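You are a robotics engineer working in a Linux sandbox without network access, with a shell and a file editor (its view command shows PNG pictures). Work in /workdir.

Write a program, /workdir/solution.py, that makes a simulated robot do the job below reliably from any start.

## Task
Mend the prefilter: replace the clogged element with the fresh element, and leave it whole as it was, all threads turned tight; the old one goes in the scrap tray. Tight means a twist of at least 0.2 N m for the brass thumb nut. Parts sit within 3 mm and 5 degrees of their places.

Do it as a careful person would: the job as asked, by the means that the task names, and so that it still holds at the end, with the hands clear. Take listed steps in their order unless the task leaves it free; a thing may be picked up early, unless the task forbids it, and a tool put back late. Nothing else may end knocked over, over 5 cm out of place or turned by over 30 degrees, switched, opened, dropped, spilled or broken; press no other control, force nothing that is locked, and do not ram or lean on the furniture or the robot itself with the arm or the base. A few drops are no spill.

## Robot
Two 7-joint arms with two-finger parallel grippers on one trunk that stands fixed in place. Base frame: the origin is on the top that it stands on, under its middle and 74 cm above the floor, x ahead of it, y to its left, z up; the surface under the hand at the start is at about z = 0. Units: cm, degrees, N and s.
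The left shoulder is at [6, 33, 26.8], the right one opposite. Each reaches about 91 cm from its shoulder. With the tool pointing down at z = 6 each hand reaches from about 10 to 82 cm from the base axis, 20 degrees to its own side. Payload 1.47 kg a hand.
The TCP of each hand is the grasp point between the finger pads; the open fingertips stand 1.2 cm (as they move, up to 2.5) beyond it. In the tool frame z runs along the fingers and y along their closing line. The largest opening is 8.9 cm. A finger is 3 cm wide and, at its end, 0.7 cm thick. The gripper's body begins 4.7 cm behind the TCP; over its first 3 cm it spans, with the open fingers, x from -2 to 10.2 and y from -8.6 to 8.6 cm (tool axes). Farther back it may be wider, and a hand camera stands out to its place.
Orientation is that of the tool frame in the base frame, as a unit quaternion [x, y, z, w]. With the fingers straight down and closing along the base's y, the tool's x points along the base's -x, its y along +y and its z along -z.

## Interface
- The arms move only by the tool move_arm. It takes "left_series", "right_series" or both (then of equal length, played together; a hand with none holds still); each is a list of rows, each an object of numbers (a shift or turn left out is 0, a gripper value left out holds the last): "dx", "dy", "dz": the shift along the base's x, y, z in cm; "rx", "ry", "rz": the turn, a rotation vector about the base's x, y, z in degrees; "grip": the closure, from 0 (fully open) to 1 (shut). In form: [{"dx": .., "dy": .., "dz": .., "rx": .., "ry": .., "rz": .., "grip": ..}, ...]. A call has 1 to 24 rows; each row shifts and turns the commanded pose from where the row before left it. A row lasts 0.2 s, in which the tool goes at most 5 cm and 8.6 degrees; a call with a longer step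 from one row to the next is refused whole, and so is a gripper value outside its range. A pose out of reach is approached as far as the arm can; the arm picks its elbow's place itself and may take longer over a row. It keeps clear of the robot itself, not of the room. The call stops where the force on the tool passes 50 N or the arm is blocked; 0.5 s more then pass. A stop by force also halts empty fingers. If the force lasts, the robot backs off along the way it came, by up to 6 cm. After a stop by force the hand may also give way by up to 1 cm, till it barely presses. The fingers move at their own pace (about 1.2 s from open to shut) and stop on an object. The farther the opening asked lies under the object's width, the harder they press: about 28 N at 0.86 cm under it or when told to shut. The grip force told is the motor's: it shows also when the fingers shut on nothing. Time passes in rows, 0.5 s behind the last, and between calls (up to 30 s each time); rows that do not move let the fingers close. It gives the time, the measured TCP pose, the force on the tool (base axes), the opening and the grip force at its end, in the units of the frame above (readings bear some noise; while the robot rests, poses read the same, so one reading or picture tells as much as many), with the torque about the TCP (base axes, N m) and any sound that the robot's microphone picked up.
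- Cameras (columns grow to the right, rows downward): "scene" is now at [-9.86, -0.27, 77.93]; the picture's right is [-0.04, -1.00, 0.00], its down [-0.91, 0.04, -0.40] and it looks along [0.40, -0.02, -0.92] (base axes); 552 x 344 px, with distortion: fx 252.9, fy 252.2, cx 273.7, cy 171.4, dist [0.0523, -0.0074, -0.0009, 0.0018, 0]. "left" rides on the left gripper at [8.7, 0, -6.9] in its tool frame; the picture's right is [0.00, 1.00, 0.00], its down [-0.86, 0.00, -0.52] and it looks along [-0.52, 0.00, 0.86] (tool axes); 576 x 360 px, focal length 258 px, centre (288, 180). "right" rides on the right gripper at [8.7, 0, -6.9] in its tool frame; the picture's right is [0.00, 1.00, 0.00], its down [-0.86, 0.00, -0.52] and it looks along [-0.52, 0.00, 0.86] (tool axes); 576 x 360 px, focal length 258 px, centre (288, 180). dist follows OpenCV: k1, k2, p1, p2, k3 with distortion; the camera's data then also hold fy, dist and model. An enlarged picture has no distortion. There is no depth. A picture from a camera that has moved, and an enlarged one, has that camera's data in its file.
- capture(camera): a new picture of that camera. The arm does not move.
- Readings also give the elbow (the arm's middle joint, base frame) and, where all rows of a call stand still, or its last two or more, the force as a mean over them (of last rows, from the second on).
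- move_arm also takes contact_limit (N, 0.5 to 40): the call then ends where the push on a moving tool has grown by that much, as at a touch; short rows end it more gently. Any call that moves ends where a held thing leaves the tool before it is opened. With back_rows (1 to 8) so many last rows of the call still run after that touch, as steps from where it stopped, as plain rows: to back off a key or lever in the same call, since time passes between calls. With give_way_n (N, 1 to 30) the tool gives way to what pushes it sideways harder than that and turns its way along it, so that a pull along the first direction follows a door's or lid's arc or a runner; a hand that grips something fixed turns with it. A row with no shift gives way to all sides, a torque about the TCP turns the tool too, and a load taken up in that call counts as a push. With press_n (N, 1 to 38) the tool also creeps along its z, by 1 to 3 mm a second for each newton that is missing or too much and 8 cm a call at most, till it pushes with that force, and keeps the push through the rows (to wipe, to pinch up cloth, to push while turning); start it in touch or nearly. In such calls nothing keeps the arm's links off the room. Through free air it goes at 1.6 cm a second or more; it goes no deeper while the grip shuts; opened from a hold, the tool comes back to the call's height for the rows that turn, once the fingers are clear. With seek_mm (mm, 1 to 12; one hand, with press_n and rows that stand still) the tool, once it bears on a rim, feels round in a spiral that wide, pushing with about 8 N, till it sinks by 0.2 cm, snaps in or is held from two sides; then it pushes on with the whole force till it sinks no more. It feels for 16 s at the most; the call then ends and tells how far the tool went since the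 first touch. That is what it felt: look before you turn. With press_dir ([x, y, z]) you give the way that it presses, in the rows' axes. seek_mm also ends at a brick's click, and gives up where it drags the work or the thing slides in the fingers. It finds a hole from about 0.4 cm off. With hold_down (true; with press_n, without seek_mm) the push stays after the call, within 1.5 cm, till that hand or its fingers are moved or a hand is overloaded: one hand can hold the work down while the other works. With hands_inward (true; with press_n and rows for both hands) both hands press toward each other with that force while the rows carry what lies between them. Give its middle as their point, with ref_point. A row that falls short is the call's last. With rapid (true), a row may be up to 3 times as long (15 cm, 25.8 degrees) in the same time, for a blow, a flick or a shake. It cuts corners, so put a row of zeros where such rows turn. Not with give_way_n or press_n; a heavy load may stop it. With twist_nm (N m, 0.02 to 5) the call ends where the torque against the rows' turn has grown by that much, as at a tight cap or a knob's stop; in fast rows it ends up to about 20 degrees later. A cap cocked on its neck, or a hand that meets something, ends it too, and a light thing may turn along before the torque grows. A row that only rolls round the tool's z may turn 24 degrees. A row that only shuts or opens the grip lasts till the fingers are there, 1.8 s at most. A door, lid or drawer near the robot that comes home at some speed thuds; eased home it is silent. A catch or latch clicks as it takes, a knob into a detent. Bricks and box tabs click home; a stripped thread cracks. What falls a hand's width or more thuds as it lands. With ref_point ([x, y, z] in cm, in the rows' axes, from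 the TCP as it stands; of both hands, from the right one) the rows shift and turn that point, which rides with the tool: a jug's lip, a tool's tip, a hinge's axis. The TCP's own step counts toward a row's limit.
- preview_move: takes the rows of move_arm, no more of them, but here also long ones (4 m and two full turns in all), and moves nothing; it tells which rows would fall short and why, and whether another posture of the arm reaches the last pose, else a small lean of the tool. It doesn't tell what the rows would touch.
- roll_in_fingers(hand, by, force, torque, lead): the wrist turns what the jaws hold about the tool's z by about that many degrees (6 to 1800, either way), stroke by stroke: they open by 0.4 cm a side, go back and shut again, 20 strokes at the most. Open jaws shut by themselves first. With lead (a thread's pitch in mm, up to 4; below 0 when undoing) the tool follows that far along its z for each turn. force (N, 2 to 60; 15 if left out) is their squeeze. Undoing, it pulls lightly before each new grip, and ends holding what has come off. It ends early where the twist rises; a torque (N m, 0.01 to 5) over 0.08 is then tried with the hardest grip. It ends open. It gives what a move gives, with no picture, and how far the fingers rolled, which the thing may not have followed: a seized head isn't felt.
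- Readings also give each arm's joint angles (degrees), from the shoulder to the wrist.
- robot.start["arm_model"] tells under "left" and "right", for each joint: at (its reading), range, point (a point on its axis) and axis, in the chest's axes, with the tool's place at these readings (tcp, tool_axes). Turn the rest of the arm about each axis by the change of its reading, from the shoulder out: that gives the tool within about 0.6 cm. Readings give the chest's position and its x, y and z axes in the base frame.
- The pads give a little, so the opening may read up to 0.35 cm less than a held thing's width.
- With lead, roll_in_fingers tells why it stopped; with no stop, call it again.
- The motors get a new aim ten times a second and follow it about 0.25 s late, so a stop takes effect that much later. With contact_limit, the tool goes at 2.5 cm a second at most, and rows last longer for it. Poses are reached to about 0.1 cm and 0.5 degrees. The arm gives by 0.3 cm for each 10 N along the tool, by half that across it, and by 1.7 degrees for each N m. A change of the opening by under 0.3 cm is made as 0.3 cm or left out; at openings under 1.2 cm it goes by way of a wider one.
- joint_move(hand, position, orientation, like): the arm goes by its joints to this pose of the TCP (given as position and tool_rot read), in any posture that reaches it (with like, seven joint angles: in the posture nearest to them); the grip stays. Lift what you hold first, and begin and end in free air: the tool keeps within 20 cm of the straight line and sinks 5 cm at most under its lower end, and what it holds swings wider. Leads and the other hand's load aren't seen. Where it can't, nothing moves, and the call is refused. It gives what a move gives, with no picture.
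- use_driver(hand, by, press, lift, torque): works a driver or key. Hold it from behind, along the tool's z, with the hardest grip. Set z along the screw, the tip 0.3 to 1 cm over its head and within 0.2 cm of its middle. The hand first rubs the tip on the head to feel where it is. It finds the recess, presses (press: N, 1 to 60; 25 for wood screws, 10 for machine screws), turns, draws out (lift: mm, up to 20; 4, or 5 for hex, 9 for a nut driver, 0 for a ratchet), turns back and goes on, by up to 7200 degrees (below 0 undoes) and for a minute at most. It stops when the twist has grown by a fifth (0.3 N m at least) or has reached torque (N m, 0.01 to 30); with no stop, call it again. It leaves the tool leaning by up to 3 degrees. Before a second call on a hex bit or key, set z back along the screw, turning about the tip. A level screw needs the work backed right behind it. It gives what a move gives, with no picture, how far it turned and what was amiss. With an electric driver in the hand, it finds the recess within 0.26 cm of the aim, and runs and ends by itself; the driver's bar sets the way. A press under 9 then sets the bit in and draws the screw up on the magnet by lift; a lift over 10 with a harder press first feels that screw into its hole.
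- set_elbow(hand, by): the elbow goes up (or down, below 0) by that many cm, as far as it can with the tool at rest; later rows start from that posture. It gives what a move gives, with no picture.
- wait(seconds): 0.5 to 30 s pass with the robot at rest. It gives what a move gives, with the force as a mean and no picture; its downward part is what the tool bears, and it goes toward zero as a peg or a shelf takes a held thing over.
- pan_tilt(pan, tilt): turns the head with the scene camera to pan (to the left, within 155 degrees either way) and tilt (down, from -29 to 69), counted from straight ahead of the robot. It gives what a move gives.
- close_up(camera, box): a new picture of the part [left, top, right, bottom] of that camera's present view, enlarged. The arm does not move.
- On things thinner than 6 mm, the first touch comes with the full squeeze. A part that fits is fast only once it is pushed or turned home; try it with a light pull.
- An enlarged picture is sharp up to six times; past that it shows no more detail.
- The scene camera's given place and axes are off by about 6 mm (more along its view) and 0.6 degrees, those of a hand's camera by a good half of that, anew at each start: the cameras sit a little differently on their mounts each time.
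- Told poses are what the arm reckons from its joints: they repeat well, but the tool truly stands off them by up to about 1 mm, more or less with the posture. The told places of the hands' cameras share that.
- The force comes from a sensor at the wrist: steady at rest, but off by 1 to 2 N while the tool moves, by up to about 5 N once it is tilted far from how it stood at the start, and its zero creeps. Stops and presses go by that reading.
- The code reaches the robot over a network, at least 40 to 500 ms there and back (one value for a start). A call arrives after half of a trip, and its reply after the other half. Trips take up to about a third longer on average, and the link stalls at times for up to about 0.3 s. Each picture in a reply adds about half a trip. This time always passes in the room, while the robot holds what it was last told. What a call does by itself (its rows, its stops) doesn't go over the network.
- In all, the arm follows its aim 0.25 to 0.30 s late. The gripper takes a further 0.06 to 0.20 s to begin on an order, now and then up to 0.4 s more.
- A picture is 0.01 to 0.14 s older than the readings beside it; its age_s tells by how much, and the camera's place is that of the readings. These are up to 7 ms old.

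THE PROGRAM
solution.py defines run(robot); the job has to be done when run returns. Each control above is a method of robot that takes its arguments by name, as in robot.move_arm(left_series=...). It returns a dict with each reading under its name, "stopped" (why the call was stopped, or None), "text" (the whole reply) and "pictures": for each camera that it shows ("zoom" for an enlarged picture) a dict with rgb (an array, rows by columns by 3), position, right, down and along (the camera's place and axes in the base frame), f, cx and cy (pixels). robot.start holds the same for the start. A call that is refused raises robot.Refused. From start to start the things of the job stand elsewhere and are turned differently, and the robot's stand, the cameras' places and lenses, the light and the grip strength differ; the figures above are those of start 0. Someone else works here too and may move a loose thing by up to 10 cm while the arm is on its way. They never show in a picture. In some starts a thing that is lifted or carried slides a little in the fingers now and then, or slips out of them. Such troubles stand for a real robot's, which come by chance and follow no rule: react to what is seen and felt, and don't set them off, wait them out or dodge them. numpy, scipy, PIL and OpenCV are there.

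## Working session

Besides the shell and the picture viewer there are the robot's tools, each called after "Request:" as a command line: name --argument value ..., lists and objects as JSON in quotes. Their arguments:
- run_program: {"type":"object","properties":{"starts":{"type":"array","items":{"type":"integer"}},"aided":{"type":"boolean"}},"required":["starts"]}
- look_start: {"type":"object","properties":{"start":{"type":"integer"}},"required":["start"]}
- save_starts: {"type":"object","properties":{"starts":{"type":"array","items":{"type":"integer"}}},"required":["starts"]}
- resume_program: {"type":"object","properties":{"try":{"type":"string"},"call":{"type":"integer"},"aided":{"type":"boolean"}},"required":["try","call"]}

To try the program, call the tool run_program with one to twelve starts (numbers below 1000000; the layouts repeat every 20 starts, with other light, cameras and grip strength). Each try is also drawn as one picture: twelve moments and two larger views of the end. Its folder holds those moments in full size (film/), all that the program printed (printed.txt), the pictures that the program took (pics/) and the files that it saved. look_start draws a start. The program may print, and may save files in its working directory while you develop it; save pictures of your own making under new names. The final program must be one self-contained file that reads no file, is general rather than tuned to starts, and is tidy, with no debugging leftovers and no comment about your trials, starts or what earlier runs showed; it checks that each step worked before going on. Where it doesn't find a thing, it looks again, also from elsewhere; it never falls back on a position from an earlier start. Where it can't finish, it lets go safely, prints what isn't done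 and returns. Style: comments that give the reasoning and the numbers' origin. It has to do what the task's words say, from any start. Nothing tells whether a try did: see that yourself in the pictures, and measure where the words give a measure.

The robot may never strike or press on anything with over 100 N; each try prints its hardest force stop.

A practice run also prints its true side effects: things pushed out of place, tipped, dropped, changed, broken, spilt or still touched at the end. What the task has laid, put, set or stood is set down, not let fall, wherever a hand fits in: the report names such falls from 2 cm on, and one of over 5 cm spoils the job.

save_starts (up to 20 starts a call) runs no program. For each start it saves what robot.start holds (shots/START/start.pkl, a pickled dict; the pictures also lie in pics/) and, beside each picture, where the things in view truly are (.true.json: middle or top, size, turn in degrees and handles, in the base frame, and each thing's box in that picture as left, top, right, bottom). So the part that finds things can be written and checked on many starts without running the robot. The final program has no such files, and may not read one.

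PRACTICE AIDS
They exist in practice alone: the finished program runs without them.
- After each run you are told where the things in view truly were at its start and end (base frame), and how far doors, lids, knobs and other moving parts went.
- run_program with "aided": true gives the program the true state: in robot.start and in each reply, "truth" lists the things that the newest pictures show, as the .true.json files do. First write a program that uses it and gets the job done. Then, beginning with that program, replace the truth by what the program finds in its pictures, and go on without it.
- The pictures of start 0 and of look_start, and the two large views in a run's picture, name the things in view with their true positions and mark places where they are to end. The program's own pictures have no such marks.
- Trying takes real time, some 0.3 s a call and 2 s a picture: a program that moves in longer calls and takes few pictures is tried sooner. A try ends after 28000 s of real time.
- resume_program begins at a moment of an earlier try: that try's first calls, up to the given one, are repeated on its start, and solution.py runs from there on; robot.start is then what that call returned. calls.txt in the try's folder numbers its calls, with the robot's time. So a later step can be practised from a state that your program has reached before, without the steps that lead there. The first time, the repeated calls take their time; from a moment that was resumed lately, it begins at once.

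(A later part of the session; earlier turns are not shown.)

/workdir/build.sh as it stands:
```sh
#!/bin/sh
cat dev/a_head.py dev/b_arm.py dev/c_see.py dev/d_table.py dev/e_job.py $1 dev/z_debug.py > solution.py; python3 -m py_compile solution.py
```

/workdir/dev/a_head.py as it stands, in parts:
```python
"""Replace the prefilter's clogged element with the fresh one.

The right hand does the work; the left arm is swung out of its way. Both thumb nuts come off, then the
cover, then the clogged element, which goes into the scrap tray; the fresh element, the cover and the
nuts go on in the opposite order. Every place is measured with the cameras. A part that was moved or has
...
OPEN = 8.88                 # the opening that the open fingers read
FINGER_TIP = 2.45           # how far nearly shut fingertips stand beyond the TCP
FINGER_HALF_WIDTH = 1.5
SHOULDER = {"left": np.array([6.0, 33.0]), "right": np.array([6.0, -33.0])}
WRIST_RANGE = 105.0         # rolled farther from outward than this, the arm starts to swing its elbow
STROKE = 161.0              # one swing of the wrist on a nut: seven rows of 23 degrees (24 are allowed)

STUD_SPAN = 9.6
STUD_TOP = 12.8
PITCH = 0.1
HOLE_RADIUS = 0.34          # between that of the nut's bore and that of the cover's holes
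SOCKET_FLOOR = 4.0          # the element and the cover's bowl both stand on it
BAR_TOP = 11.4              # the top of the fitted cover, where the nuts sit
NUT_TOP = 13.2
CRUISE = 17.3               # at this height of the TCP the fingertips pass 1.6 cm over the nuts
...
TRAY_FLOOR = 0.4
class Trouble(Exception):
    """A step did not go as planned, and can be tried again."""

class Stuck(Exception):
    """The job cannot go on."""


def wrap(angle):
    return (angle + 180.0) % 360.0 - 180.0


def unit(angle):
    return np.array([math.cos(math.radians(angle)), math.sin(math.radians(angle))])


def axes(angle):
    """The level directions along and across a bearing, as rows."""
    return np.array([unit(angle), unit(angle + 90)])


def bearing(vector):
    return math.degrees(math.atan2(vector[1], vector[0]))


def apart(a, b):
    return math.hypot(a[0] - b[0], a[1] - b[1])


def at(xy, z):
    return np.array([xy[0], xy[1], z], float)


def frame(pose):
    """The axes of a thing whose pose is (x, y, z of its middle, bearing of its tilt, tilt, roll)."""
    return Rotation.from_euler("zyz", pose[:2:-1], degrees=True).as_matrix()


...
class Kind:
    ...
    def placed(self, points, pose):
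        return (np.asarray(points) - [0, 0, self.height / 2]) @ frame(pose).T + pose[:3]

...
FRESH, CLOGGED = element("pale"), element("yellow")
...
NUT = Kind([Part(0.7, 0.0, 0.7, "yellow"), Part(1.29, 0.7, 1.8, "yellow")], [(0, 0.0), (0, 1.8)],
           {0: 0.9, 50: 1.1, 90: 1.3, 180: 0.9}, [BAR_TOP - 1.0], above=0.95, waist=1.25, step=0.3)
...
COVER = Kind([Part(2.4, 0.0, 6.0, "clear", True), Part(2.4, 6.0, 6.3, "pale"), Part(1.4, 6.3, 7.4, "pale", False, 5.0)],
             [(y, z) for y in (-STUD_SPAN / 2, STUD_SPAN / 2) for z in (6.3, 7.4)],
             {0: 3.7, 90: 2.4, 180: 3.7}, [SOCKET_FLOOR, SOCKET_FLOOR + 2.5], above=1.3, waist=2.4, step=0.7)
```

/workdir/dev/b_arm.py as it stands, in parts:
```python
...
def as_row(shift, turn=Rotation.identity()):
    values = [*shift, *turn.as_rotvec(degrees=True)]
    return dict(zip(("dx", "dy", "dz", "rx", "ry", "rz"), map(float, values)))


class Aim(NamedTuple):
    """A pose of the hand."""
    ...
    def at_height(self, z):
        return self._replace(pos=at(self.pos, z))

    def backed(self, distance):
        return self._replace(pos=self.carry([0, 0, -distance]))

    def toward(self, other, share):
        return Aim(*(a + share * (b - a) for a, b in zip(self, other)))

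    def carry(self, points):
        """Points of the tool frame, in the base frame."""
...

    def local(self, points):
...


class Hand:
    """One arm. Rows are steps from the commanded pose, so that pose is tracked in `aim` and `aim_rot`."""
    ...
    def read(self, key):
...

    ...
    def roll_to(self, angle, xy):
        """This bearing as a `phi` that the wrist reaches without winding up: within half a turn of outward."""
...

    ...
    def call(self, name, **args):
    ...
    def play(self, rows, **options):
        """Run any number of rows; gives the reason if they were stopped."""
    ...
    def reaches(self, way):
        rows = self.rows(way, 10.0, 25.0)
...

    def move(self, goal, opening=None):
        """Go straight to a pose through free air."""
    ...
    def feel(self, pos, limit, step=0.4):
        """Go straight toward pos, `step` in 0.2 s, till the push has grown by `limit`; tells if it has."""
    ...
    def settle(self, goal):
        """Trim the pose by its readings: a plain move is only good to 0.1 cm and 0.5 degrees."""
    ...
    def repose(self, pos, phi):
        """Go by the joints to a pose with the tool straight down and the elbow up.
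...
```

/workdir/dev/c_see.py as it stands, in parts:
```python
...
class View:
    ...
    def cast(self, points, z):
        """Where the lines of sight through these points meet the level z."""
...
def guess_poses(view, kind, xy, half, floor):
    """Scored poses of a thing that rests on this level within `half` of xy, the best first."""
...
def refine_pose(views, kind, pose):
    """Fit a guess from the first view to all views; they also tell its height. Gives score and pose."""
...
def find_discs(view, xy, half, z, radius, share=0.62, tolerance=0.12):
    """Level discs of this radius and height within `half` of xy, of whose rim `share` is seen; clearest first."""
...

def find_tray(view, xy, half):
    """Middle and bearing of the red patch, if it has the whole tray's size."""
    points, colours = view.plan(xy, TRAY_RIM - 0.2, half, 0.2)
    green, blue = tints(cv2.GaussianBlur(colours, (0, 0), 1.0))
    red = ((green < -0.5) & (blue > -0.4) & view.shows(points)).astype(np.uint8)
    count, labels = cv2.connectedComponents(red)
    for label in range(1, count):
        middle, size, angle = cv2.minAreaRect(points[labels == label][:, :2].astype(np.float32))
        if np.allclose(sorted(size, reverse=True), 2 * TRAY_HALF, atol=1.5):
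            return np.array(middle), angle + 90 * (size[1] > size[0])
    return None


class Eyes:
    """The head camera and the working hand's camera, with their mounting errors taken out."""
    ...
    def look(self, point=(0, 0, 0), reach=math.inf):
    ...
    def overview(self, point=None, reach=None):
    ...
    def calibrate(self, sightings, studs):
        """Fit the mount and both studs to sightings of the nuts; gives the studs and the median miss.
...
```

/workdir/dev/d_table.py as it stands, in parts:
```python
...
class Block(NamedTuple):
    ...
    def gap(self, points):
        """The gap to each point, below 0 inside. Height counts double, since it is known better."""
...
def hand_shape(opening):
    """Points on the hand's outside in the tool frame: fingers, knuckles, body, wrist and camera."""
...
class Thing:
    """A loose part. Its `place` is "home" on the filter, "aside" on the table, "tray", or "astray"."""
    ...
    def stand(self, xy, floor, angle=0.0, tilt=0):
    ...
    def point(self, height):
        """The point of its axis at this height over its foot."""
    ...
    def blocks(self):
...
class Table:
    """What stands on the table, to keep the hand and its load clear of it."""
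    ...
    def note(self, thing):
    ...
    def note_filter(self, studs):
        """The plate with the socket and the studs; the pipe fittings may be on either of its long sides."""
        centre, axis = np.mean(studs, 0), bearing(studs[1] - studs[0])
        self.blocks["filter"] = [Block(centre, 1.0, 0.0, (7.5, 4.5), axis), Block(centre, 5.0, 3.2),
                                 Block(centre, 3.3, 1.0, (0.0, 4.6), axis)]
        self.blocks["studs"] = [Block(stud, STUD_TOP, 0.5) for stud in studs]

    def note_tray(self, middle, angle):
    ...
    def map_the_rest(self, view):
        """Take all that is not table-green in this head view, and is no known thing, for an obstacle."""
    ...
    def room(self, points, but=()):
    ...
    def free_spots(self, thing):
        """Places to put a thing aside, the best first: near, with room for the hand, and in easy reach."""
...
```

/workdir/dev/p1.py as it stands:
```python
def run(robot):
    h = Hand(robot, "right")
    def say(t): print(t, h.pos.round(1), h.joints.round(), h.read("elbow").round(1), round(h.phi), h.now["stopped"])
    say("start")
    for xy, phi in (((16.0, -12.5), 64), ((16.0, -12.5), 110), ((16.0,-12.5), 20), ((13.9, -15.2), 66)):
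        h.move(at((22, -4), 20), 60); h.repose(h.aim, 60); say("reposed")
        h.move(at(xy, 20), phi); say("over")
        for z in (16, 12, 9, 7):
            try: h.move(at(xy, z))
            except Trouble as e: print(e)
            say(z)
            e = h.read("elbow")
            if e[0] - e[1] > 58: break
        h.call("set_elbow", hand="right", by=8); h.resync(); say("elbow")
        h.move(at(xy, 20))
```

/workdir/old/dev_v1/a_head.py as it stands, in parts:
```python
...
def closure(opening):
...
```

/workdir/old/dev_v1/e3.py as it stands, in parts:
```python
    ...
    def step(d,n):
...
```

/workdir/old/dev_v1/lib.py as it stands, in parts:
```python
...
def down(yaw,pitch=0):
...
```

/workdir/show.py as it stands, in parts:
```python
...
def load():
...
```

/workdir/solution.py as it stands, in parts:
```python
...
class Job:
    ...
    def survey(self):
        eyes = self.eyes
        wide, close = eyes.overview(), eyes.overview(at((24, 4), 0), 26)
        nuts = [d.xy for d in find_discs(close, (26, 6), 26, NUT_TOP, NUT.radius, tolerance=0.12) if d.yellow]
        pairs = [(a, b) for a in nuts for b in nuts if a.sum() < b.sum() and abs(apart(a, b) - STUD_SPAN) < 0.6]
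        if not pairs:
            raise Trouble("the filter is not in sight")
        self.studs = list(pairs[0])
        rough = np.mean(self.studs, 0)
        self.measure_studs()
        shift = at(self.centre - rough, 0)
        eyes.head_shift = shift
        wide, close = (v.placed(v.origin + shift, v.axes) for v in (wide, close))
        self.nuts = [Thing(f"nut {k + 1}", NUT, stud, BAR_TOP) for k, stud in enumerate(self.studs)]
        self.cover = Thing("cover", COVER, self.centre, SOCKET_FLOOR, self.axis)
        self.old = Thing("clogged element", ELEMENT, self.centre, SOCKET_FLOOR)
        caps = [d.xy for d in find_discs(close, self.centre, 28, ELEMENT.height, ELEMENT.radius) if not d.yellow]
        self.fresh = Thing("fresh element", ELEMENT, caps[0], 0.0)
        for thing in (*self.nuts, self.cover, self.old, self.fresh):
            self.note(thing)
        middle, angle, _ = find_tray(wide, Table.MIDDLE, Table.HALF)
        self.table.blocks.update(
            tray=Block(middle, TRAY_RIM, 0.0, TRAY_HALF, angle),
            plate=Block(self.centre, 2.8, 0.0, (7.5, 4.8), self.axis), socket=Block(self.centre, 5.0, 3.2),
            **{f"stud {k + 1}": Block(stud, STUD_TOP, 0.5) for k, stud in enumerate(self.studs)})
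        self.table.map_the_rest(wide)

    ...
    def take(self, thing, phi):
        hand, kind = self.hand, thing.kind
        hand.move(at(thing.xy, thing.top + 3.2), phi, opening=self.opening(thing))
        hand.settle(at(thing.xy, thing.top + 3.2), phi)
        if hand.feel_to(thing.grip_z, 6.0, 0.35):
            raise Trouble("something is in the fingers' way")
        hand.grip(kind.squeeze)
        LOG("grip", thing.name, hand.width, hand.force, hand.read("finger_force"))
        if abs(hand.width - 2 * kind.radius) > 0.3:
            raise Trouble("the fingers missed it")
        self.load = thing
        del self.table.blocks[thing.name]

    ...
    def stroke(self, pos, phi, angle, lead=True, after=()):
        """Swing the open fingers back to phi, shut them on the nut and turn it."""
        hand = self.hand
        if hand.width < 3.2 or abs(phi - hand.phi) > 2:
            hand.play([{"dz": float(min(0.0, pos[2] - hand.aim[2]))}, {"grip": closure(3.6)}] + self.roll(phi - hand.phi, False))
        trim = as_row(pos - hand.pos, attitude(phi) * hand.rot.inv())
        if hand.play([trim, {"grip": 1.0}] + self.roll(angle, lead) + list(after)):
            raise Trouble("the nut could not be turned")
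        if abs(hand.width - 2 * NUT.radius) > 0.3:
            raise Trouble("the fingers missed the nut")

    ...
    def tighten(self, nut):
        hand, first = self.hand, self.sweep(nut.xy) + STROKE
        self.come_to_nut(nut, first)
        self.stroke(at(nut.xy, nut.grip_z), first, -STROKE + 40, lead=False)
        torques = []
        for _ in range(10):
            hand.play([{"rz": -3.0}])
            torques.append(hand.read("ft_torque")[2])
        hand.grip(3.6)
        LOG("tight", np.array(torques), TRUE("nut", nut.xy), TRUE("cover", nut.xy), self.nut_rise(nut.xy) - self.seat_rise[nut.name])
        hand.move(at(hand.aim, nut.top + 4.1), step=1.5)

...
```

View /workdir/pics/m.png

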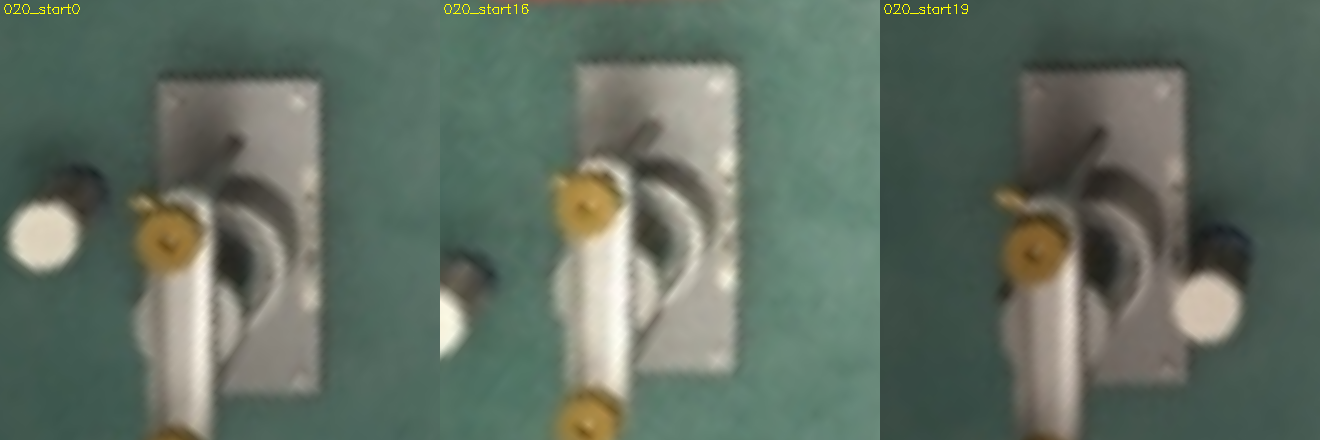

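```bash
cd /workdir && sed -i 's/Block(centre, 1.0, 0.0, (7.5, 4.5), axis)/Block(centre, 1.0, 0.0, (7.7, 4.2), axis)/; s/Block(centre, 3.3, 1.0, (0.0, 4.6), axis)/Block(centre, 3.3, 1.0, (1.2, 4.6), axis)/' dev/d_table.py && cat > dev/e_job.py <<'EOF'

# ---------------------------------------------------------------- getting about

class Grip(NamedTuple):
    """How a thing is taken. With a `turn` the hand leans back by that much before it sets the thing down."""
    aim: Aim
    part: Part
    turn: float = 0.0
    square: bool = False    # upright, from above and on its middle: fit for putting it into the filter

    width = property(lambda self: 2 * self.part.radius)
    opening = property(lambda self: self.width + 1.8)


class Mover:
    """Moves the right hand, and what it holds, over the table without touching anything."""

    def __init__(self, robot):
        self.robot, self.hand, self.table = robot, Hand(robot, "right"), Table()
        self.load, self.grip = None, None

    def shape(self, opening):
        """Points on the hand and its load, in the tool frame."""
        cargo = [self.grip.aim.local(self.load.hull())] if self.load else []
        return np.vstack([hand_shape(opening), *cargo])

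    def rolls(self, xy, angle=0.0, every=15):
        """The values of phi that the wrist allows at xy, at steps from a bearing."""
        rolls = [self.hand.roll_to(angle + turn, xy) for turn in range(0, 360, every)]
        return [phi for phi in rolls if abs(phi - self.hand.outward(xy)) <= WRIST_RANGE]

    def crowding(self, aim, shape, but=()):
        """A cost for a pose: the room it lacks, up to 3 cm, and a little for a wrist that is rolled far."""
        return -min(self.table.room(aim.carry(shape), but), 3.0) + 0.002 * abs(aim.phi - self.hand.outward(aim.pos))

    def route(self, entry, goal):
        """Poses that lead up and across to over `entry`, if the arm can follow them and go on to the goal."""
        start, shape = self.hand.pose, self.shape(max(self.hand.width, 6.6))
        detour = Aim(at(Table.MIDDLE, 0), self.hand.outward(Table.MIDDLE))
        turn_first, turn_last = entry._replace(pos=start.pos), start._replace(pos=entry.pos)
        for via in ([], [turn_first], [turn_last], [detour]):
            if any(abs(aim.phi - self.hand.outward(aim.pos)) > WRIST_RANGE + 12 for aim in via):
                continue
            way = [start, *via, entry]
            swept = np.vstack([a.toward(b, share).at_height(0).carry(shape)
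                               for a, b in zip(way, way[1:]) for share in np.linspace(0, 1, 16)])
            z = max(CRUISE - FINGER_TIP - swept[:, 2].min(), entry.pos[2])
            while self.table.room(swept + [0, 0, z], Table.ROBOT) < 1.0:    # the arm itself minds the robot
                z += 2.0
            way = [start.at_height(max(z, start.pos[2]))] + [aim.at_height(z) for aim in way[1:]]
            if self.hand.reaches([*way, entry, goal]):
                return way
        return None

    def go_over(self, goals, opening=None, back=0.0):
        """Go to over the first goal in reach, or over the pose `back` cm behind it; gives its number."""
        hand = self.hand
        for index, goal in enumerate(goals[:16]):
            way = self.route(goal.backed(back), goal)
            if way:
                LOG("go_over", index, goal, "z", way[-1].pos[2], len(way))
                hand.move(way[0])
                for aim in way[1:]:
                    hand.move(aim, opening)
                if abs(hand.joints[4]) > 10 and abs(goal.lean) < 5:    # the elbow has swung out sideways
                    hand.call("set_elbow", hand=hand.side, by=8)
                return index
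        raise Trouble("the place is out of reach")

    def lower(self, pos):
        if self.hand.feel(pos, 8.0, 2.0):
            raise Trouble("something is in the hand's way")

    def stand_aside(self):
        """Out of the head camera's view of the table, and in the arm's usual posture."""
        aside = Aim(np.array([30.0, -14.0, 42.0]), self.hand.outward((30.0, -14.0)))
        if np.linalg.norm(self.hand.aim - aside.pos) > 1:
            self.hand.move(self.hand.pose.at_height(max(self.hand.aim[2], Table.TALLEST + 10)))
            self.hand.move(aside)
            self.hand.repose(aside.pos, aside.phi)

    def park_left_arm(self):
        """Swing the idle arm round to the back, in steps that keep it high and clear of the table's things."""
        idle = Hand(self.robot, "left")
        idle.move(Aim(np.array([36.0, 48.0, 36.0]), idle.pose.phi + (-70 if idle.joints[6] > 0 else 90)))
        idle.repose([11, 82, 32], 85)
        idle.repose([-22, 78, 32], 122)


# ---------------------------------------------------------------- finding things

class Finder(Mover):
    """Measures the filter and the tray, and finds the loose parts wherever and however they lie."""

    def __init__(self, robot):
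        super().__init__(robot)
        self.eyes = Eyes(robot, self.hand)
        self.nuts = [Thing(f"{which} nut", NUT, "home") for which in ("first", "second")]
        self.cover, self.old = Thing("cover", COVER, "home"), Thing("clogged element", CLOGGED, "home")
        self.fresh = Thing("fresh element", FRESH, "aside")
        self.things = [*self.nuts, self.cover, self.old, self.fresh]
        self.studs, self.attempt = None, 0

    centre = property(lambda self: np.mean(self.studs, 0))
    axis = property(lambda self: bearing(self.studs[1] - self.studs[0]))
    tray = property(lambda self: self.table.blocks["tray"][0])

    def viewpoint(self, xy, phi, back):
        """A pose `back` cm to the camera's side of xy: the camera looks inward, past the fingers."""
        return Aim(at(xy + back * unit(phi), CRUISE), phi)

    def look_round(self, xy):
        """A wide picture of a place from 26 cm up, or None where the hand cannot get there."""
        shape = hand_shape(OPEN)
        aims = sorted((self.viewpoint(xy, phi, 8.0) for phi in self.rolls(xy, 25 * self.attempt, 30)),
                      key=lambda aim: self.crowding(aim, shape))
        try:
            self.go_over([aim.at_height(26.0) for aim in aims])
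        except OutOfReach:
            return None
        return self.eyes.look(at(xy, 0), 19.0)

    def outlooks(self):
        """Pictures to search, each with the middle and half side of its square: by the head, then by the hand."""
        corners = np.array([(-1, -1), (1, -1), (1, 1), (-1, 1)])
        for xy, half in [(Table.MIDDLE, 26.0)] + [(Table.MIDDLE + 18 * corner, 18.0) for corner in corners]:
            self.stand_aside()
            yield self.eyes.overview(at(xy, 0), half + 2), xy, half
        for xy in Table.MIDDLE + 13 * corners:
            view = self.look_round(xy)
            if view:
                yield view, xy, 14.0

    def survey(self):
        self.stand_aside()
        self.robot.pan_tilt(pan=8, tilt=62)
        wide = self.eyes.overview()
        self.table.map_the_rest(wide)
        rough = next((pair for outlook in self.outlooks() for pair in find_nut_pairs(*outlook)), None)
        if rough is None:
            raise Trouble("the filter is not in sight")
        self.measure_studs(rough)
        shift = at(self.centre - np.mean(rough, 0), 0)   # the hand's camera now tells how far the head's is off
        self.eyes.head_shift += shift
        self.table.note_filter(self.studs)
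        for nut, stud in zip(self.nuts, self.studs):
            nut.stand(stud, BAR_TOP)
        for thing in (self.cover, self.old):
            thing.stand(self.centre, SOCKET_FLOOR, self.axis - 90)
        for thing in self.things[:-1]:
            self.table.note(thing)
        self.search_tray()
        self.fresh.pose = next(self.leads(self.fresh), None)
        if self.fresh.pose is None:
            raise Trouble("the fresh element is not in sight")
        self.table.note(self.fresh)
        self.table.map_the_rest(wide.placed(wide.origin + shift, wide.axes))
        LOG("survey", self.centre, self.axis, self.tray, self.fresh.pose, shift)

    def measure_studs(self, studs):
        """The parts fit with 1 mm of play, so the studs and the camera's mount are measured from many rolls."""
        hand, eyes, centre, sightings = self.hand, self.eyes, np.mean(studs, 0), []
        outward = hand.outward(centre)

        def sight(index, half):
            view = eyes.look(at(studs[index], NUT_TOP), NUT.head.radius + half + 0.4)
            for disc in find_discs(view, studs[index], half, NUT_TOP, NUT.head.radius, 0.55)[:1]:
                sightings.append((index, hand.pos, hand.rot, view.axes @ (at(disc.xy, NUT_TOP) - view.origin)))

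        hand.move(Aim(at(centre, 36), outward + 60), OPEN)
        hand.move(hand.pose.at_height(24))
        hand.repose(hand.aim, outward + 60)
        for turn in (60, -30):
            hand.move(Aim(hand.aim, outward + turn))
            sight(0, 3.0)
            sight(1, 3.0)
        if {s[0] for s in sightings} != {0, 1}:
            raise Trouble("the nuts are not where the head saw them")
        studs, miss = eyes.calibrate(sightings, studs)
        for index, turns in enumerate([(-55, 25, 105), (105, 25, -55)]):
            for turn in turns:
                hand.move(Aim(at(studs[index], 18.0), outward + turn))
                sight(index, 0.8)
        self.studs, miss = eyes.calibrate(sightings, studs)
        LOG("studs", self.studs, miss, len(sightings), eyes.mount, apart(*self.studs))
        if len(sightings) < 7 or miss > 0.12 or abs(apart(*self.studs) - STUD_SPAN) > 0.25:
            raise Trouble("the sightings of the nuts disagree")

    def search_tray(self, last=None):
        """Note where the tray is; it is looked for round its last place first."""
        near = [] if last is None else [(self.look_round(last), last, 14.0)]
        for view, xy, half in itertools.chain(near, self.outlooks()):
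            found = view and find_tray(view, xy, half + 8)
            if found:
                LOG("tray", found)
                return self.table.note_tray(*found)
        raise Trouble("the tray is not in sight")

    def guesses(self, thing, view, xy, half):
        """Poses of the thing that this picture suggests and that no other thing explains, the best first."""
        kind = thing.kind
        found = guess_poses(view, kind, xy, half, 0.0)
        if apart(xy, self.centre) < half + 6:
            window = (self.centre, 6.0) if half > 6 else (xy, half)
            found += [guess for floor in kind.perches for guess in guess_poses(view, kind, *window, floor)]
        others = [t.pose[:3] for t in self.things if t is not thing and t.pose is not None and t.place != "astray"
                  and t.kind.head.colour == kind.head.colour and t.kind is not COVER and kind is not COVER]
        # Matches on the filter or the robot are mostly by chance, so those in the open are tried first.
        found = [(score - 0.1 * (self.table.room(at(pose, 0)[None], (thing.name, "tray")) < 0), pose)
                 for score, pose in found
                 if score > 0.33 and all(apart(pose, view.cast(other, pose[2])) > 1.5 for other in others)]
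        LOG("  guesses", thing.name, half, [(s, p[:5].round(1)) for s, p in sorted(found, key=lambda f: -f[0])[:3]])
        return [pose for _, pose in sorted(found, key=lambda f: -f[0])]

    def leads(self, thing):
        """Poses worth a close look: its last one, then those seen round there, then those seen anywhere."""
        near, tried = [], []
        if thing.pose is not None:
            if thing.place != "astray":
                yield thing.pose
            near = [(self.look_round(thing.xy), thing.xy, 14.0)]
        for view, xy, half in itertools.chain(near, self.outlooks()):
            spent = len(tried)
            for pose in self.guesses(thing, view, xy, half) if view else []:
                if len(tried) < spent + 2 and all(apart(pose, other) > 3 for other in tried):
                    tried.append(pose)
                    yield pose

    def examine(self, thing, lead):
        """Look at a place from two sides; gives the thing's pose if it is there."""
        kind, xy, shape = thing.kind, lead[:2], hand_shape(self.hand.width)
        starts = self.hand.outward(xy) + np.arange(-100, 0, 20) + 7 * (self.attempt % 3)
        pairs = [[self.viewpoint(xy, phi + turn, 4.0) for turn in (0, 105)] for phi in starts]
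        pair = min(pairs, key=lambda pair: max(self.crowding(aim, shape) for aim in pair))
        views, half = [], 2.0 + 0.2 * kind.size
        for aim in sorted(pair, key=lambda aim: abs(aim.phi - self.hand.pose.phi)):
            try:
                self.go_over([aim, aim._replace(pos=at(xy, CRUISE)), aim.at_height(26.0)])
            except OutOfReach:
                return None
            views.append(self.eyes.look(lead[:3], half + 1.1 * kind.size + 1.0))
        fits = [refine_pose(order, kind, pose) for order in (views, views[::-1])
                for pose in self.guesses(thing, order[0], xy, half)[:4]]
        score, pose = max(fits, key=lambda fit: fit[0], default=(0.0, None))
        LOG("examine", thing.name, score, pose, [(s, round(p[4])) for s, p in sorted(fits, key=lambda f: -f[0])[1:]], TRUTH(thing, xy))
        return pose if score > 0.47 else None

    def locate(self, thing):
        self.table.blocks.pop(thing.name, None)
        for lead in self.leads(thing):
            pose = self.examine(thing, lead)
            if pose is not None:
                thing.pose = pose
                break
        else:
            raise Trouble(f"the {thing.name} is not in sight")
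        # On the bare table a thing can only rest in a few ways, which is surer than the fit.
        hull, tilt = thing.hull(), min(thing.kind.rests, key=lambda rest: abs(rest - pose[4]))
        alone = self.table.room(hull * [1, 1, 0]) > 0.3
        if alone or (abs(pose[2] - thing.kind.rests[tilt]) < 0.45 and abs(pose[4] - tilt) < 12):
            thing.stand(pose, 0.0, pose[3], tilt)
        self.table.note(thing)


# ---------------------------------------------------------------- taking and putting

class Handler(Finder):
    """Picks parts up, stands fallen ones up again, sets them down and fits them."""

    # For each way of resting: the hand's lean as it grips, and its turn. At -33 degrees the camera is 1.4 cm
    # over the table, and at 62 the gripper's body is as near to it. What stands on its head is first laid down.
    RIGHTING = {50: [(-15, 50)], 90: [(-33, 90)], 180: [(-33, 90), (-15, 77)]}
    BACK = 5.5      # this far back along the tool, the fingers are clear of any of the parts

    def grips(self, thing, righting):
        """All ways to take the thing, the best first."""
        kind, (angle, tilt) = thing.kind, thing.pose[3:5]
        waist, top, floor = thing.point(kind.waist), thing.point(kind.height), max(thing.hull()[:, 2].min(), 0.0)
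        symmetric, options = kind.round and (thing.upright or tilt == 180), []
        if thing.upright:
            square = thing.place == "home" or (floor < 0.01 and tilt == 0)
            options += [(0.0, Grip(Aim(top + [0, 0, kind.above], phi), kind.head, square=square))
                        for phi in self.rolls(top, angle + 90, 15 if kind.round else 180)]
        for phi in self.rolls(waist, angle, 15 if symmetric or kind is NUT else 180):
            off = 0.0 if symmetric else abs(wrap(phi - angle))
            skew = min(off, 180 - off)
            leans = [(lean, 0) for lean in (0, -25, 25, 45)]    # only to carry it into the open
            if righting and (off < 1 or (tilt == 180 and skew < 1)) and abs(phi - self.hand.outward(waist)) < RIGHTING_RANGE:
                leans += self.RIGHTING.get(tilt, [])
            for lean, turn in leans:
                cos, sin = abs(unit(lean))
                depth = max(0.8, (floor + 0.2 + FINGER_TIP * cos + FINGER_HALF_WIDTH * sin - waist[2]) / cos)
                under_bar = not kind.round and abs(wrap(lean + (tilt if off < 90 else -tilt))) < 55
                if depth < FINGER_TIP + 0.05 and not under_bar:
                    cost = 0.0 if turn else 1.5 + 0.01 * abs(lean) + 0.3 * (skew > 1)
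                    options.append((cost, Grip(Aim(waist, phi, lean).backed(depth), kind.body, turn)))
        shapes = {part: hand_shape(Grip(None, part).opening) for part in (kind.head, kind.body)}
        but = (thing.name, "tray")
        ranked = sorted(((cost + self.crowding(grip.aim, shapes[grip.part], but), grip) for cost, grip in options), key=lambda o: o[0])
        LOG("  grips", [(c, round(g.aim.phi - self.hand.outward(waist)), g.aim.lean, g.turn) for c, g in ranked[:4]])
        return [grip for _, grip in ranked]

    def centred(self, thing, grip):
        """The grip on an upright thing, corrected by a last, close look at its top."""
        kind, top, phi = thing.kind, thing.point(thing.kind.height), grip.aim.phi
        found = []
        for end in [0] if kind.round else [-STUD_SPAN / 2, STUD_SPAN / 2]:
            guess, radius = top[:2] + end * unit(phi), kind.head.radius if kind.round else HOLE_RADIUS
            view = self.eyes.look(at(guess, top[2]), radius + 1.2)
            found += find_discs(view, guess, 0.8, top[2], radius, 0.5, 0.12 if kind.round else 0.2)[:1]
        LOG("centred", thing.name, top, found)
        if len(found) < 2 - kind.round:
            raise Trouble(f"the {thing.name} is no longer where it was seen")
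        if not kind.round:
            phi += wrap(bearing(found[1].xy - found[0].xy) - phi)
        thing.stand(np.mean([disc.xy for disc in found], 0), 0.0, phi - 90)
        return grip._replace(aim=Aim(at(thing.xy, grip.aim.pos[2]), phi))

    def hold(self, thing, grip):
        """Note that the fingers have the thing, if their opening shows it."""
        hand = self.hand
        if not max(1.0, (grip.width - 0.3) * grip.part.soft) < hand.width < grip.width + 0.8:
            raise Trouble(f"the fingers missed the {thing.name}")
        hand.held, thing.misses = hand.width, 0
        self.load, self.grip = thing, grip._replace(square=grip.square and abs(hand.width - grip.width) < 0.3)
        self.table.blocks.pop(thing.name, None)

    def take(self, thing, righting):
        hand, grips = self.hand, self.grips(thing, righting)
        grips = grips[thing.misses % max(len(grips), 1):]
        measured, thing.misses = thing.place == "home", thing.misses + 1
        grip = grips[self.go_over([g.aim for g in grips], max(g.opening for g in grips) + 1.0, self.BACK)]
        thing.place = "astray" if measured else thing.place
        self.lower(grip.aim.backed(self.BACK - 1.0 * (grip.part is COVER.head)).pos)
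        if grip.square and not measured:
            grip = self.centred(thing, grip)
        hand.move(grip.aim.backed(3.0 if grip.square else self.BACK), grip.opening)
        if grip.square:
            hand.settle(grip.aim.backed(3.0))
        if hand.feel(grip.aim.pos, 6.0, 0.35):
            # Next to the plate a fingertip comes to rest on it, up to 1 cm early; the pads still reach the thing.
            if np.linalg.norm(hand.pos - grip.aim.pos) > 1.0:
                raise Trouble("something is in the fingers' way")
            hand.play([{"dz": 0.2}])
            grip = grip._replace(aim=hand.pose, turn=0.0, square=False)
        hand.grip(grip.width - 0.56 if grip.part.soft else 0.0)     # 16 N on plastic and pleats, else all 28 N
        LOG("grip", thing.name, hand.width, hand.force, grip.square, grip.turn, hand.joints.round())
        self.hold(thing, grip)
        if hand.feel(hand.aim + [0, 0, 3.5], 12.0):
            self.let_go(thing.pose, "astray")
            raise Trouble(f"the {thing.name} is caught")

    def let_go(self, pose, place):
        hand, thing, self.load = self.hand, self.load, None
        thing.pose, thing.place = pose, place
        self.table.note(thing)
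        hand.grip(self.grip.opening)
        hand.feel(hand.pose.backed(self.BACK).pos, 10.0, 2.0)

    def put_down(self, spots, floor, place):
        """Set the load down at the first of these spots that can be reached."""
        hand, thing, grip = self.hand, self.load, self.grip
        shape, middle = self.shape(grip.opening), grip.aim.local(thing.pose[:3])
        lean, tilt = grip.aim.lean + grip.turn, min(thing.kind.rests, key=lambda t: abs(thing.pose[4] - grip.turn - t))
        heading = thing.pose[3] - grip.aim.phi if not (thing.kind.round and grip.turn) else 0.0
        heading *= not (grip.turn and thing.pose[4] == 180)

        def cost(aim):  # what is still not upright should point outward, where the hand can right it best
            askew = abs(wrap(aim.phi + heading - hand.outward(aim.pos))) * (tilt % 180 > 0 and place == "aside")
            straight = max(0.0, LEAN_ROLL - abs(aim.phi - hand.outward(aim.pos))) * (lean > 30)
            return self.crowding(aim, shape, ("tray",)) + 0.01 * askew + 0.03 * straight

        aims = []
        for xy in spots:
            rolled = [Aim(np.zeros(3), phi, lean) for phi in self.rolls(xy)]
            aims += sorted((aim._replace(pos=at(xy - aim.carry(middle)[:2], floor - aim.carry(shape)[:, 2].min()))
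                            for aim in rolled), key=cost)[:4]
        aim = aims[self.go_over(aims)]
        self.lower(aim.pos + [0, 0, 1.6])
        touched = hand.feel(aim.pos - [0, 0, 1.0], 3.0, 0.2)
        LOG("put_down", thing.name, touched, hand.pos[2] - aim.pos[2], aim.phi - hand.outward(aim.pos), lean, hand.joints.round())
        if not touched or hand.pos[2] > aim.pos[2] + 1.2:
            raise Trouble("the table is not where it was expected")
        self.let_go(np.array([*aim.carry(middle)[:2], floor + thing.kind.rests[tilt], aim.phi + heading, tilt, 0.0]), place)
        if lean:
            self.straighten()

    def straighten(self):
        """After a lean the arm may stand quite differently; bring it back to its usual posture."""
        hand = self.hand
        hand.move(hand.pose.at_height(max(hand.aim[2], 28.0)))
        hand.repose(hand.aim, hand.pose.phi)

    def park(self):
        self.put_down(self.table.free_spots(self.load), 0.0, "aside")

    def insert(self, xy, foot, rolls, entry, slack):
        """Lower the load from `entry` cm over its seat till it touches, which must be within `slack` of it.

        The play is only about 0.12 cm, so where it lands on a rim the places around are tried. They lie
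        mostly along the fingers' width, since the grip centres a thing the other way.
        """
        hand, kind, shape = self.hand, self.load.kind, hand_shape(self.grip.opening)
        seat = at(xy, foot + kind.height + kind.above)
        aims = sorted((Aim(seat, phi) for phi in rolls), key=lambda aim: self.crowding(aim, shape, ("filter",)))
        aim = aims[self.go_over(aims)]
        for peck in [(0, 0), (0.17, 0), (-0.17, 0), (0, 0.15), (0, -0.15), (0.34, 0), (-0.34, 0)]:
            over = Aim(seat + at(np.array(peck) @ axes(aim.phi), entry), aim.phi)
            self.lower(over.pos)
            hand.settle(over)
            touched = hand.feel(at(hand.aim, seat[2] - 0.4), 5.0, 0.2)
            LOG("insert", self.load.name, peck, touched, hand.pos[2] - seat[2], hand.force)
            if touched and hand.pos[2] < seat[2] + slack:
                return
            hand.feel(at(hand.aim, over.pos[2]), 15.0)
        raise Trouble(f"the {self.load.name} does not go in")


# ---------------------------------------------------------------- the nuts

class Threader(Handler):
    """Turns the thumb nuts, stroke by stroke, with the wrist following the thread."""

    NUT_OPENING = 3.6
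    LEAD = PITCH * STROKE / 360     # how far one stroke moves a nut

    def __init__(self, robot):
        super().__init__(robot)
        self.seats = {}     # for each stud, what the camera reads for the height of a tight nut

    def first_roll(self, stud):
        """The phi from which an undoing stroke on this stud has most room."""
        shape, pos = hand_shape(self.NUT_OPENING), at(self.studs[stud], NUT_TOP + NUT.above)
        but = ("studs", *(thing.name for thing in self.things))
        starts = self.hand.outward(pos) + np.arange(-WRIST_RANGE, WRIST_RANGE - STROKE + 1, 7.0)
        return min(starts, key=lambda phi: max(self.crowding(Aim(pos, phi + turn), shape, but)
                                               for turn in np.linspace(0, STROKE, 9)))

    def come_to_nut(self, stud, phi):
        aim = Aim(at(self.studs[stud], NUT_TOP + NUT.above), phi)
        self.go_over([aim], self.NUT_OPENING)
        self.lower(aim.pos + [0, 0, 2.8])
        if self.hand.feel(aim.pos, 6.0, 0.35):
            raise Trouble("something is in the fingers' way")

    def nut_rise(self, stud):
        """How far the nut between the open fingers stands over its seat, by its rim's shift along the view."""
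        xy, guess = self.studs[stud], self.hand.pos[2] - NUT.above
        view = self.eyes.look(at(xy, guess), 2.6)
        discs = find_discs(view, xy, 1.0, guess, NUT.head.radius, 0.45)
        if not discs:
            raise Trouble("there is no nut on the stud")
        away = xy - view.origin[:2]
        share = (discs[0].xy - view.origin[:2]) @ away / (away @ away)
        top = view.origin[2] - (view.origin[2] - guess) / share
        return top - self.seats.setdefault(stud, top)

    def roll(self, angle, pitch):
        count = max(1, math.ceil(abs(angle) / 23.01))
        return [{"rz": angle / count, "dz": pitch * angle / count / 360}] * count

    def stroke(self, stud, rise, phi, angle, pitch=PITCH, after=()):
        """Swing the open fingers back to phi, shut them on the nut and turn it."""
        hand, aim = self.hand, Aim(at(self.studs[stud], NUT_TOP + NUT.above + rise), phi)
        back = phi - hand.pose.phi
        if hand.width < self.NUT_OPENING - 0.4 or abs(back) > 2:
            relax = {"dz": float(min(0.0, aim.pos[2] - hand.aim[2]))}
            hand.play([relax, {"grip": closure(self.NUT_OPENING)}, *self.roll(back, 0.0)])
        trim = as_row(aim.pos - hand.pos, aim.rot * hand.rot.inv())
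        if hand.play([trim, {"grip": 1.0}, *self.roll(angle, pitch), *after]):
            raise Trouble("the nut could not be turned")
        if abs(hand.width - 2 * NUT.head.radius) > 0.3:
            raise Trouble("the fingers missed the nut")

    def unscrew(self, nut, stud):
        """After each stroke the hand rises 0.3 cm: the thread pulls back with 3 to 7 N, a free nut does not."""
        hand, phi, nut.place = self.hand, self.first_roll(stud), "astray"
        self.come_to_nut(stud, phi + STROKE)
        rise, unloaded = self.nut_rise(stud), hand.force[2]
        for count in range(24):     # the thread holds for some 14 strokes
            self.stroke(stud, min(rise + count * self.LEAD, 0.8), phi, STROKE, after=[{"dz": 0.3}, {}, {}, {}])
            if hand.force[2] > unloaded - 2.5 and not hand.feel(at(hand.aim, STUD_TOP + 3.6), 6.0, 0.2):
                LOG("unscrewed", count + 1, rise, hand.width)
                nut.stand(hand.aim, hand.aim[2] - NUT.above - NUT.height)
                return self.hold(nut, Grip(hand.pose, NUT.head, square=True))
        raise Trouble("the nut does not come off")

    def run_down(self, stud):
        """Start the nut in the hand on its stud and turn it down to just over its seat.

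        The thread begins 0.65 cm over the seat; a nut that lands on the stud's end stops at 1.0 or more.
        """
        hand, nut, phi = self.hand, self.load, self.first_roll(stud) + STROKE
        self.insert(self.studs[stud], BAR_TOP, [phi], 2.2, 0.88)
        hand.play([{"dz": -0.08}, *self.roll(-STROKE, PITCH)])
        self.load, nut.place = None, "astray"
        nut.stand(self.studs[stud], BAR_TOP)
        before = math.inf
        while True:
            hand.grip(self.NUT_OPENING)
            rise = self.nut_rise(stud)
            LOG("rise", rise)
            if rise < 0.04 or rise > before - 0.04:
                break
            before, angle = rise, min(360 * (rise - 0.025) / PITCH, 4 * STROKE)
            count = math.ceil(angle / STROKE)
            for k in range(count):
                self.stroke(stud, rise - k * self.LEAD, phi, -angle / count)
        if abs(rise) > 0.15:
            raise Trouble("the nut does not run down to its seat")
        nut.place = "home"
        self.table.note(nut)

    def twist(self, stud):
        """Turn the nut on till the pads slip round it; gives the twist that it then bears.

        The twist swings as the pads pass over the knurls, so it is read through one knurl's 30 degrees.
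        """
        hand, phi = self.hand, self.first_roll(stud) + STROKE
        self.come_to_nut(stud, phi)
        zero, twists = hand.read("ft_torque")[2], []
        self.stroke(stud, 0.0, phi, 40 - STROKE, pitch=0.0)
        for _ in range(10):
            hand.play([{"rz": -3.0}])
            twists.append(hand.read("ft_torque")[2] - zero)
        hand.grip(self.NUT_OPENING)
        rise = self.nut_rise(stud)
        LOG("twist", stud, zero, np.array(twists), np.mean(sorted(twists)[-3:]), rise)
        if abs(rise) > 0.15:
            raise Trouble("a nut is not on its seat")
        return float(np.mean(sorted(twists)[-3:]))


# ---------------------------------------------------------------- the job

class Job(Threader):
    """The steps. Each can be repeated after any mishap, since it starts from where its part then is."""

    ATTEMPTS = 12

    def lift(self, thing, righting=True):
        if thing.place != "home":
            self.locate(thing)
        studs = [k for k, xy in enumerate(self.studs) if apart(thing.xy, xy) < 0.6 and thing.pose[2] > BAR_TOP]
        if thing.kind is NUT and studs:
            self.unscrew(thing, studs[0])
        else:
            self.take(thing, righting)

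    def put_aside(self, thing):
        if thing.place != "aside":
            self.lift(thing)
            self.park()

    def fetch(self, thing):
        """Get a square grip on the thing. From standing on its head in a corner, that takes three regrips."""
        for _ in range(5):
            self.lift(thing)
            if self.grip.square:
                return
            self.park()
        raise Trouble(f"the {thing.name} does not stand up")

    def scrap(self):
        old = self.old
        if old.place != "tray":
            self.lift(old, righting=False)
            self.search_tray(self.tray.xy)
            tray = self.tray
            # Nearer than 23 cm to its shoulder the arm folds up completely, so the tray's far part may be needed.
            spots = [tray.xy + np.array(shift) @ axes(tray.angle)
                     for shift in itertools.product((0, -1.5, 1.5, -3, 3), (0, -1.2, 1.2))]
            spots.sort(key=lambda xy: apart(xy, tray.xy) + 3 * max(0.0, 23.5 - apart(xy, SHOULDER["right"])))
            self.put_down(spots, TRAY_FLOOR, "tray")
        self.search_tray(self.tray.xy)
        self.locate(old)
        if self.tray.gap(old.hull() * [1, 1, 0]).max() > 0.3 or old.hull()[:, 2].min() > TRAY_FLOOR + 1.0:
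            old.place = "astray"
            raise Trouble("the clogged element is not inside the tray")

    def fit_element(self):
        fresh = self.fresh
        if fresh.place != "home":
            self.fetch(fresh)
            # On the spigot's end it would stop 1.5 cm high.
            self.insert(self.centre, SOCKET_FLOOR, self.rolls(self.centre), 3.0, 0.7)
            fresh.stand(self.centre, SOCKET_FLOOR)
            self.let_go(fresh.pose, "home")
        self.locate(fresh)
        if np.linalg.norm(fresh.point(FRESH.height) - at(self.centre, SOCKET_FLOOR + FRESH.height)) > 0.7:
            fresh.place = "astray"
            raise Trouble("the fresh element is not in its socket")

    def fit_cover(self):
        cover = self.cover
        if cover.place == "astray":     # in its fall it may have hit the element
            self.put_aside(cover)
        if self.attempt:
            self.fit_element()
        self.fetch(cover)
        # With its bowl on the socket's lip it would stop 0.5 cm high, on the studs' ends 2.4 cm.
        self.insert(self.centre, SOCKET_FLOOR, self.rolls(self.centre, self.axis, 180), 6.0, 0.3)
        cover.stand(self.centre, SOCKET_FLOOR, self.axis - 90)
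        self.let_go(cover.pose, "home")

    def fit_nut(self, stud):
        self.fetch(self.nuts[stud])
        self.run_down(stud)

    def tighten(self):
        """Tightening one nut eases the other, so both are tried in turn till both bear over 0.2 N m."""
        for done in range(6):
            if min([self.twist(stud) for stud in (1, 0)]) > 0.22 and done:
                return
        raise Trouble("the nuts do not get tight")

    def regroup(self):
        """After a mishap: set down what is still held, or else open the fingers and rise."""
        hand = self.hand
        if self.load and hand.held:
            return self.park()
        if self.load:
            self.load.stand(hand.pos, 0.0)
            self.load.place, self.load = "astray", None
        hand.grip(max(hand.width + 1.0, 4.4))
        if hand.aim[2] < CRUISE:
            hand.feel(hand.pose.backed(self.BACK).pos, 10.0, 2.0)
        if abs(hand.pose.lean) > 5:
            self.straighten()

    def persist(self, step):
        """Repeat a step till it works; tells if it has."""
        for self.attempt in range(self.ATTEMPTS):
            try:
                if self.attempt:
                    self.regroup()
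                step()
                return True
            except (Trouble, self.robot.Refused) as trouble:
                LOG("TROUBLE", trouble)
                print(f"Trying again: {trouble}")
        return False

    def do(self):
        steps = {
            "move the left arm away": self.park_left_arm,
            "find the filter, the tray and the fresh element": self.survey,
            "take the first nut off": lambda: self.put_aside(self.nuts[0]),
            "take the second nut off": lambda: self.put_aside(self.nuts[1]),
            "take the cover off": lambda: self.put_aside(self.cover),
            "put the clogged element in the tray": self.scrap,
            "fit the fresh element": self.fit_element,
            "fit the cover": self.fit_cover,
            "fit the first nut": lambda: self.fit_nut(0),
            "fit the second nut": lambda: self.fit_nut(1),
            "tighten the nuts": self.tighten,
            "see that the clogged element is still in the tray": self.scrap,
        }
        left = list(steps)
        while left and self.persist(steps[left[0]]):
            MARK(left[0])
            left.pop(0)
        self.persist(self.regroup)
        self.persist(self.stand_aside)
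        print("Not done: " + "; ".join(left) + "." if left else "The filter is mended.")


def run(robot):
    Job(robot).do()
EOF
python3 - <<'EOF'
s=open('/workdir/dev/a_head.py').read()
s=s.replace('''class Stuck(Exception):
    """The job cannot go on."""
''','''class OutOfReach(Trouble):
    """The arm cannot get to a place; nothing has moved."""
''')
s=s.replace('''STROKE = 161.0 ''','''RIGHTING_RANGE = 80.0
LEAN_ROLL = 45.0
STROKE = 161.0 ''')
open('/workdir/dev/a_head.py','w').write(s)
s=open('/workdir/dev/e_job.py').read()
s=s.replace('raise Trouble("the place is out of reach")','raise OutOfReach("the place is out of reach")')
open('/workdir/dev/e_job.py','w').write(s)
s=open('/workdir/dev/c_see.py').read()
s=s.replace('''def find_tray(view''','''def find_nut_pairs(view, xy, half):
    """Pairs of brass discs at the height and the spacing of the fitted nuts."""
    nuts = [disc.xy for disc in find_discs(view, xy, half, NUT_TOP, NUT.head.radius) if disc.yellow]
    return [sorted(pair, key=sum) for pair in itertools.combinations(nuts, 2) if abs(apart(*pair) - STUD_SPAN) < 0.6]


def find_tray(view''')
open('/workdir/dev/c_see.py','w').write(s)
EOF
cat > dev/z_debug.py <<'EOF'


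# ======== development only ========
import pickle
np.set_printoptions(suppress=True, precision=2, linewidth=220)
_LOG, _DATA, _STATE = [], [], {"calls": 0, "truth": [], "time": 0}
def _fmt(a):
    if isinstance(a, (float, np.floating)): return f"{a:.2f}"
    if isinstance(a, np.ndarray): return "[" + " ".join(_fmt(float(x)) for x in a.ravel()) + "]"
    if isinstance(a, (list, tuple)): return "(" + " ".join(_fmt(x) for x in a) + ")"
    return str(a)[:600]
def LOG(*a):
    _LOG.append(f"{_STATE['calls']:4d} {_STATE['time']:6.1f} " + " ".join(_fmt(x) for x in a))
def MARK(t): LOG("DONE", t)
def TRUTH(thing, xy):
    c = [t for t in _STATE["truth"] if thing.name.split()[-1 if thing.kind is NUT else 0] in t["name"] and "centre" in t]
    if not c: return "TRUE none"
    t = min(c, key=lambda t: apart(t["centre"], xy)); return ("TRUE", t["centre"], t["yaw"], t["tilt"])
def _keep(f):
    def g(self, *a, **k):
        v = f(self, *a, **k)
        jpg = cv2.imencode(".jpg", np.uint8(v.rgb)[..., ::-1], [cv2.IMWRITE_JPEG_QUALITY, 96, cv2.IMWRITE_JPEG_SAMPLING_FACTOR, cv2.IMWRITE_JPEG_SAMPLING_FACTOR_444])[1]
        _DATA.append((_STATE["calls"], dict(rgb=jpg, position=v.origin, right=v.axes[0], down=v.axes[1], along=v.axes[2], f=v.focus[0], fy=v.focus[1], cx=v.centre[0], cy=v.centre[1], dist=v.dist), _STATE["truth"]))
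        return v
    return g
Eyes.look, Eyes.overview = _keep(Eyes.look), _keep(Eyes.overview)
class _Spy:
    def __init__(self, robot): self._r, self.start, self.Refused = robot, robot.start, robot.Refused
    def __getattr__(self, name):
        def f(**k):
            _STATE["calls"] += 1
            r = getattr(self._r, name)(**k)
            _STATE["time"] = r.get("time", _STATE["time"])
            if name in ("capture", "close_up"):
                _STATE["truth"] = r.get("truth", [])
            elif name == "preview_move":
                if "every row is in reach" not in r["text"]: LOG("   ? preview", r["text"].replace("\n", " ")[:200])
            else:
                e = [l for l in r["text"].split("\n") if not l.startswith(("left", "right_", "right joints", "chest", "head", "time")) or "out of reach" in l]
                e = [l for l in e if "as was asked" not in l and "amount asked" not in l and not (name == "set_elbow") and "as at a touch" not in l]
                if e: LOG("   !", name, " | ".join(l[:130] for l in e))
            return r
        return f
_run = run
def run(robot):
    import traceback
    spy = _STATE["robot"] = _Spy(robot)
    try:
        _run(spy)
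    except Exception:
        LOG(traceback.format_exc()[-900:].replace("\n", " / ")); print(traceback.format_exc()[-500:])
    open("log.txt", "w").write("\n".join(_LOG) + "\n")
    pickle.dump(_DATA, open("data.pkl", "wb"))
EOF
cat > dev/p3.py <<'EOF'


def run(robot):
    J = Job(robot); h = J.hand
    J.park_left_arm(); J.stand_aside(); robot.pan_tilt(pan=8, tilt=62); J.table.map_the_rest(J.eyes.overview())
    J.table.distance[:] = 50
    for xy in ((20, 22), (38, -6)):
        xy = np.array(xy, float); out = h.outward(xy)
        for lean in (57, -33):
            for d in (-80, -45, -20, 0, 20, 45, 80):
                h.move(Aim(at(xy, 28), out)); h.repose(h.aim, out)
                aim = Aim(at(xy, 17), out + d, lean)
                try:
                    ok = h.reaches([aim.at_height(20), aim.at_height(4)])
                    t0 = _STATE["time"]
                    h.move(aim.at_height(20)); h.move(aim)
                    LOG("LEAN", xy, lean, d, ok, h.joints.round(), h.now["right_elbow"], h.force, _STATE["time"] - t0)
                    J.straighten()
                except (Trouble, robot.Refused) as e:
                    LOG("LEAN FAIL", xy, lean, d, ok, e, h.joints.round()); J.straighten()
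EOF
./build.sh dev/p3.py
```

```text
(no output)
```

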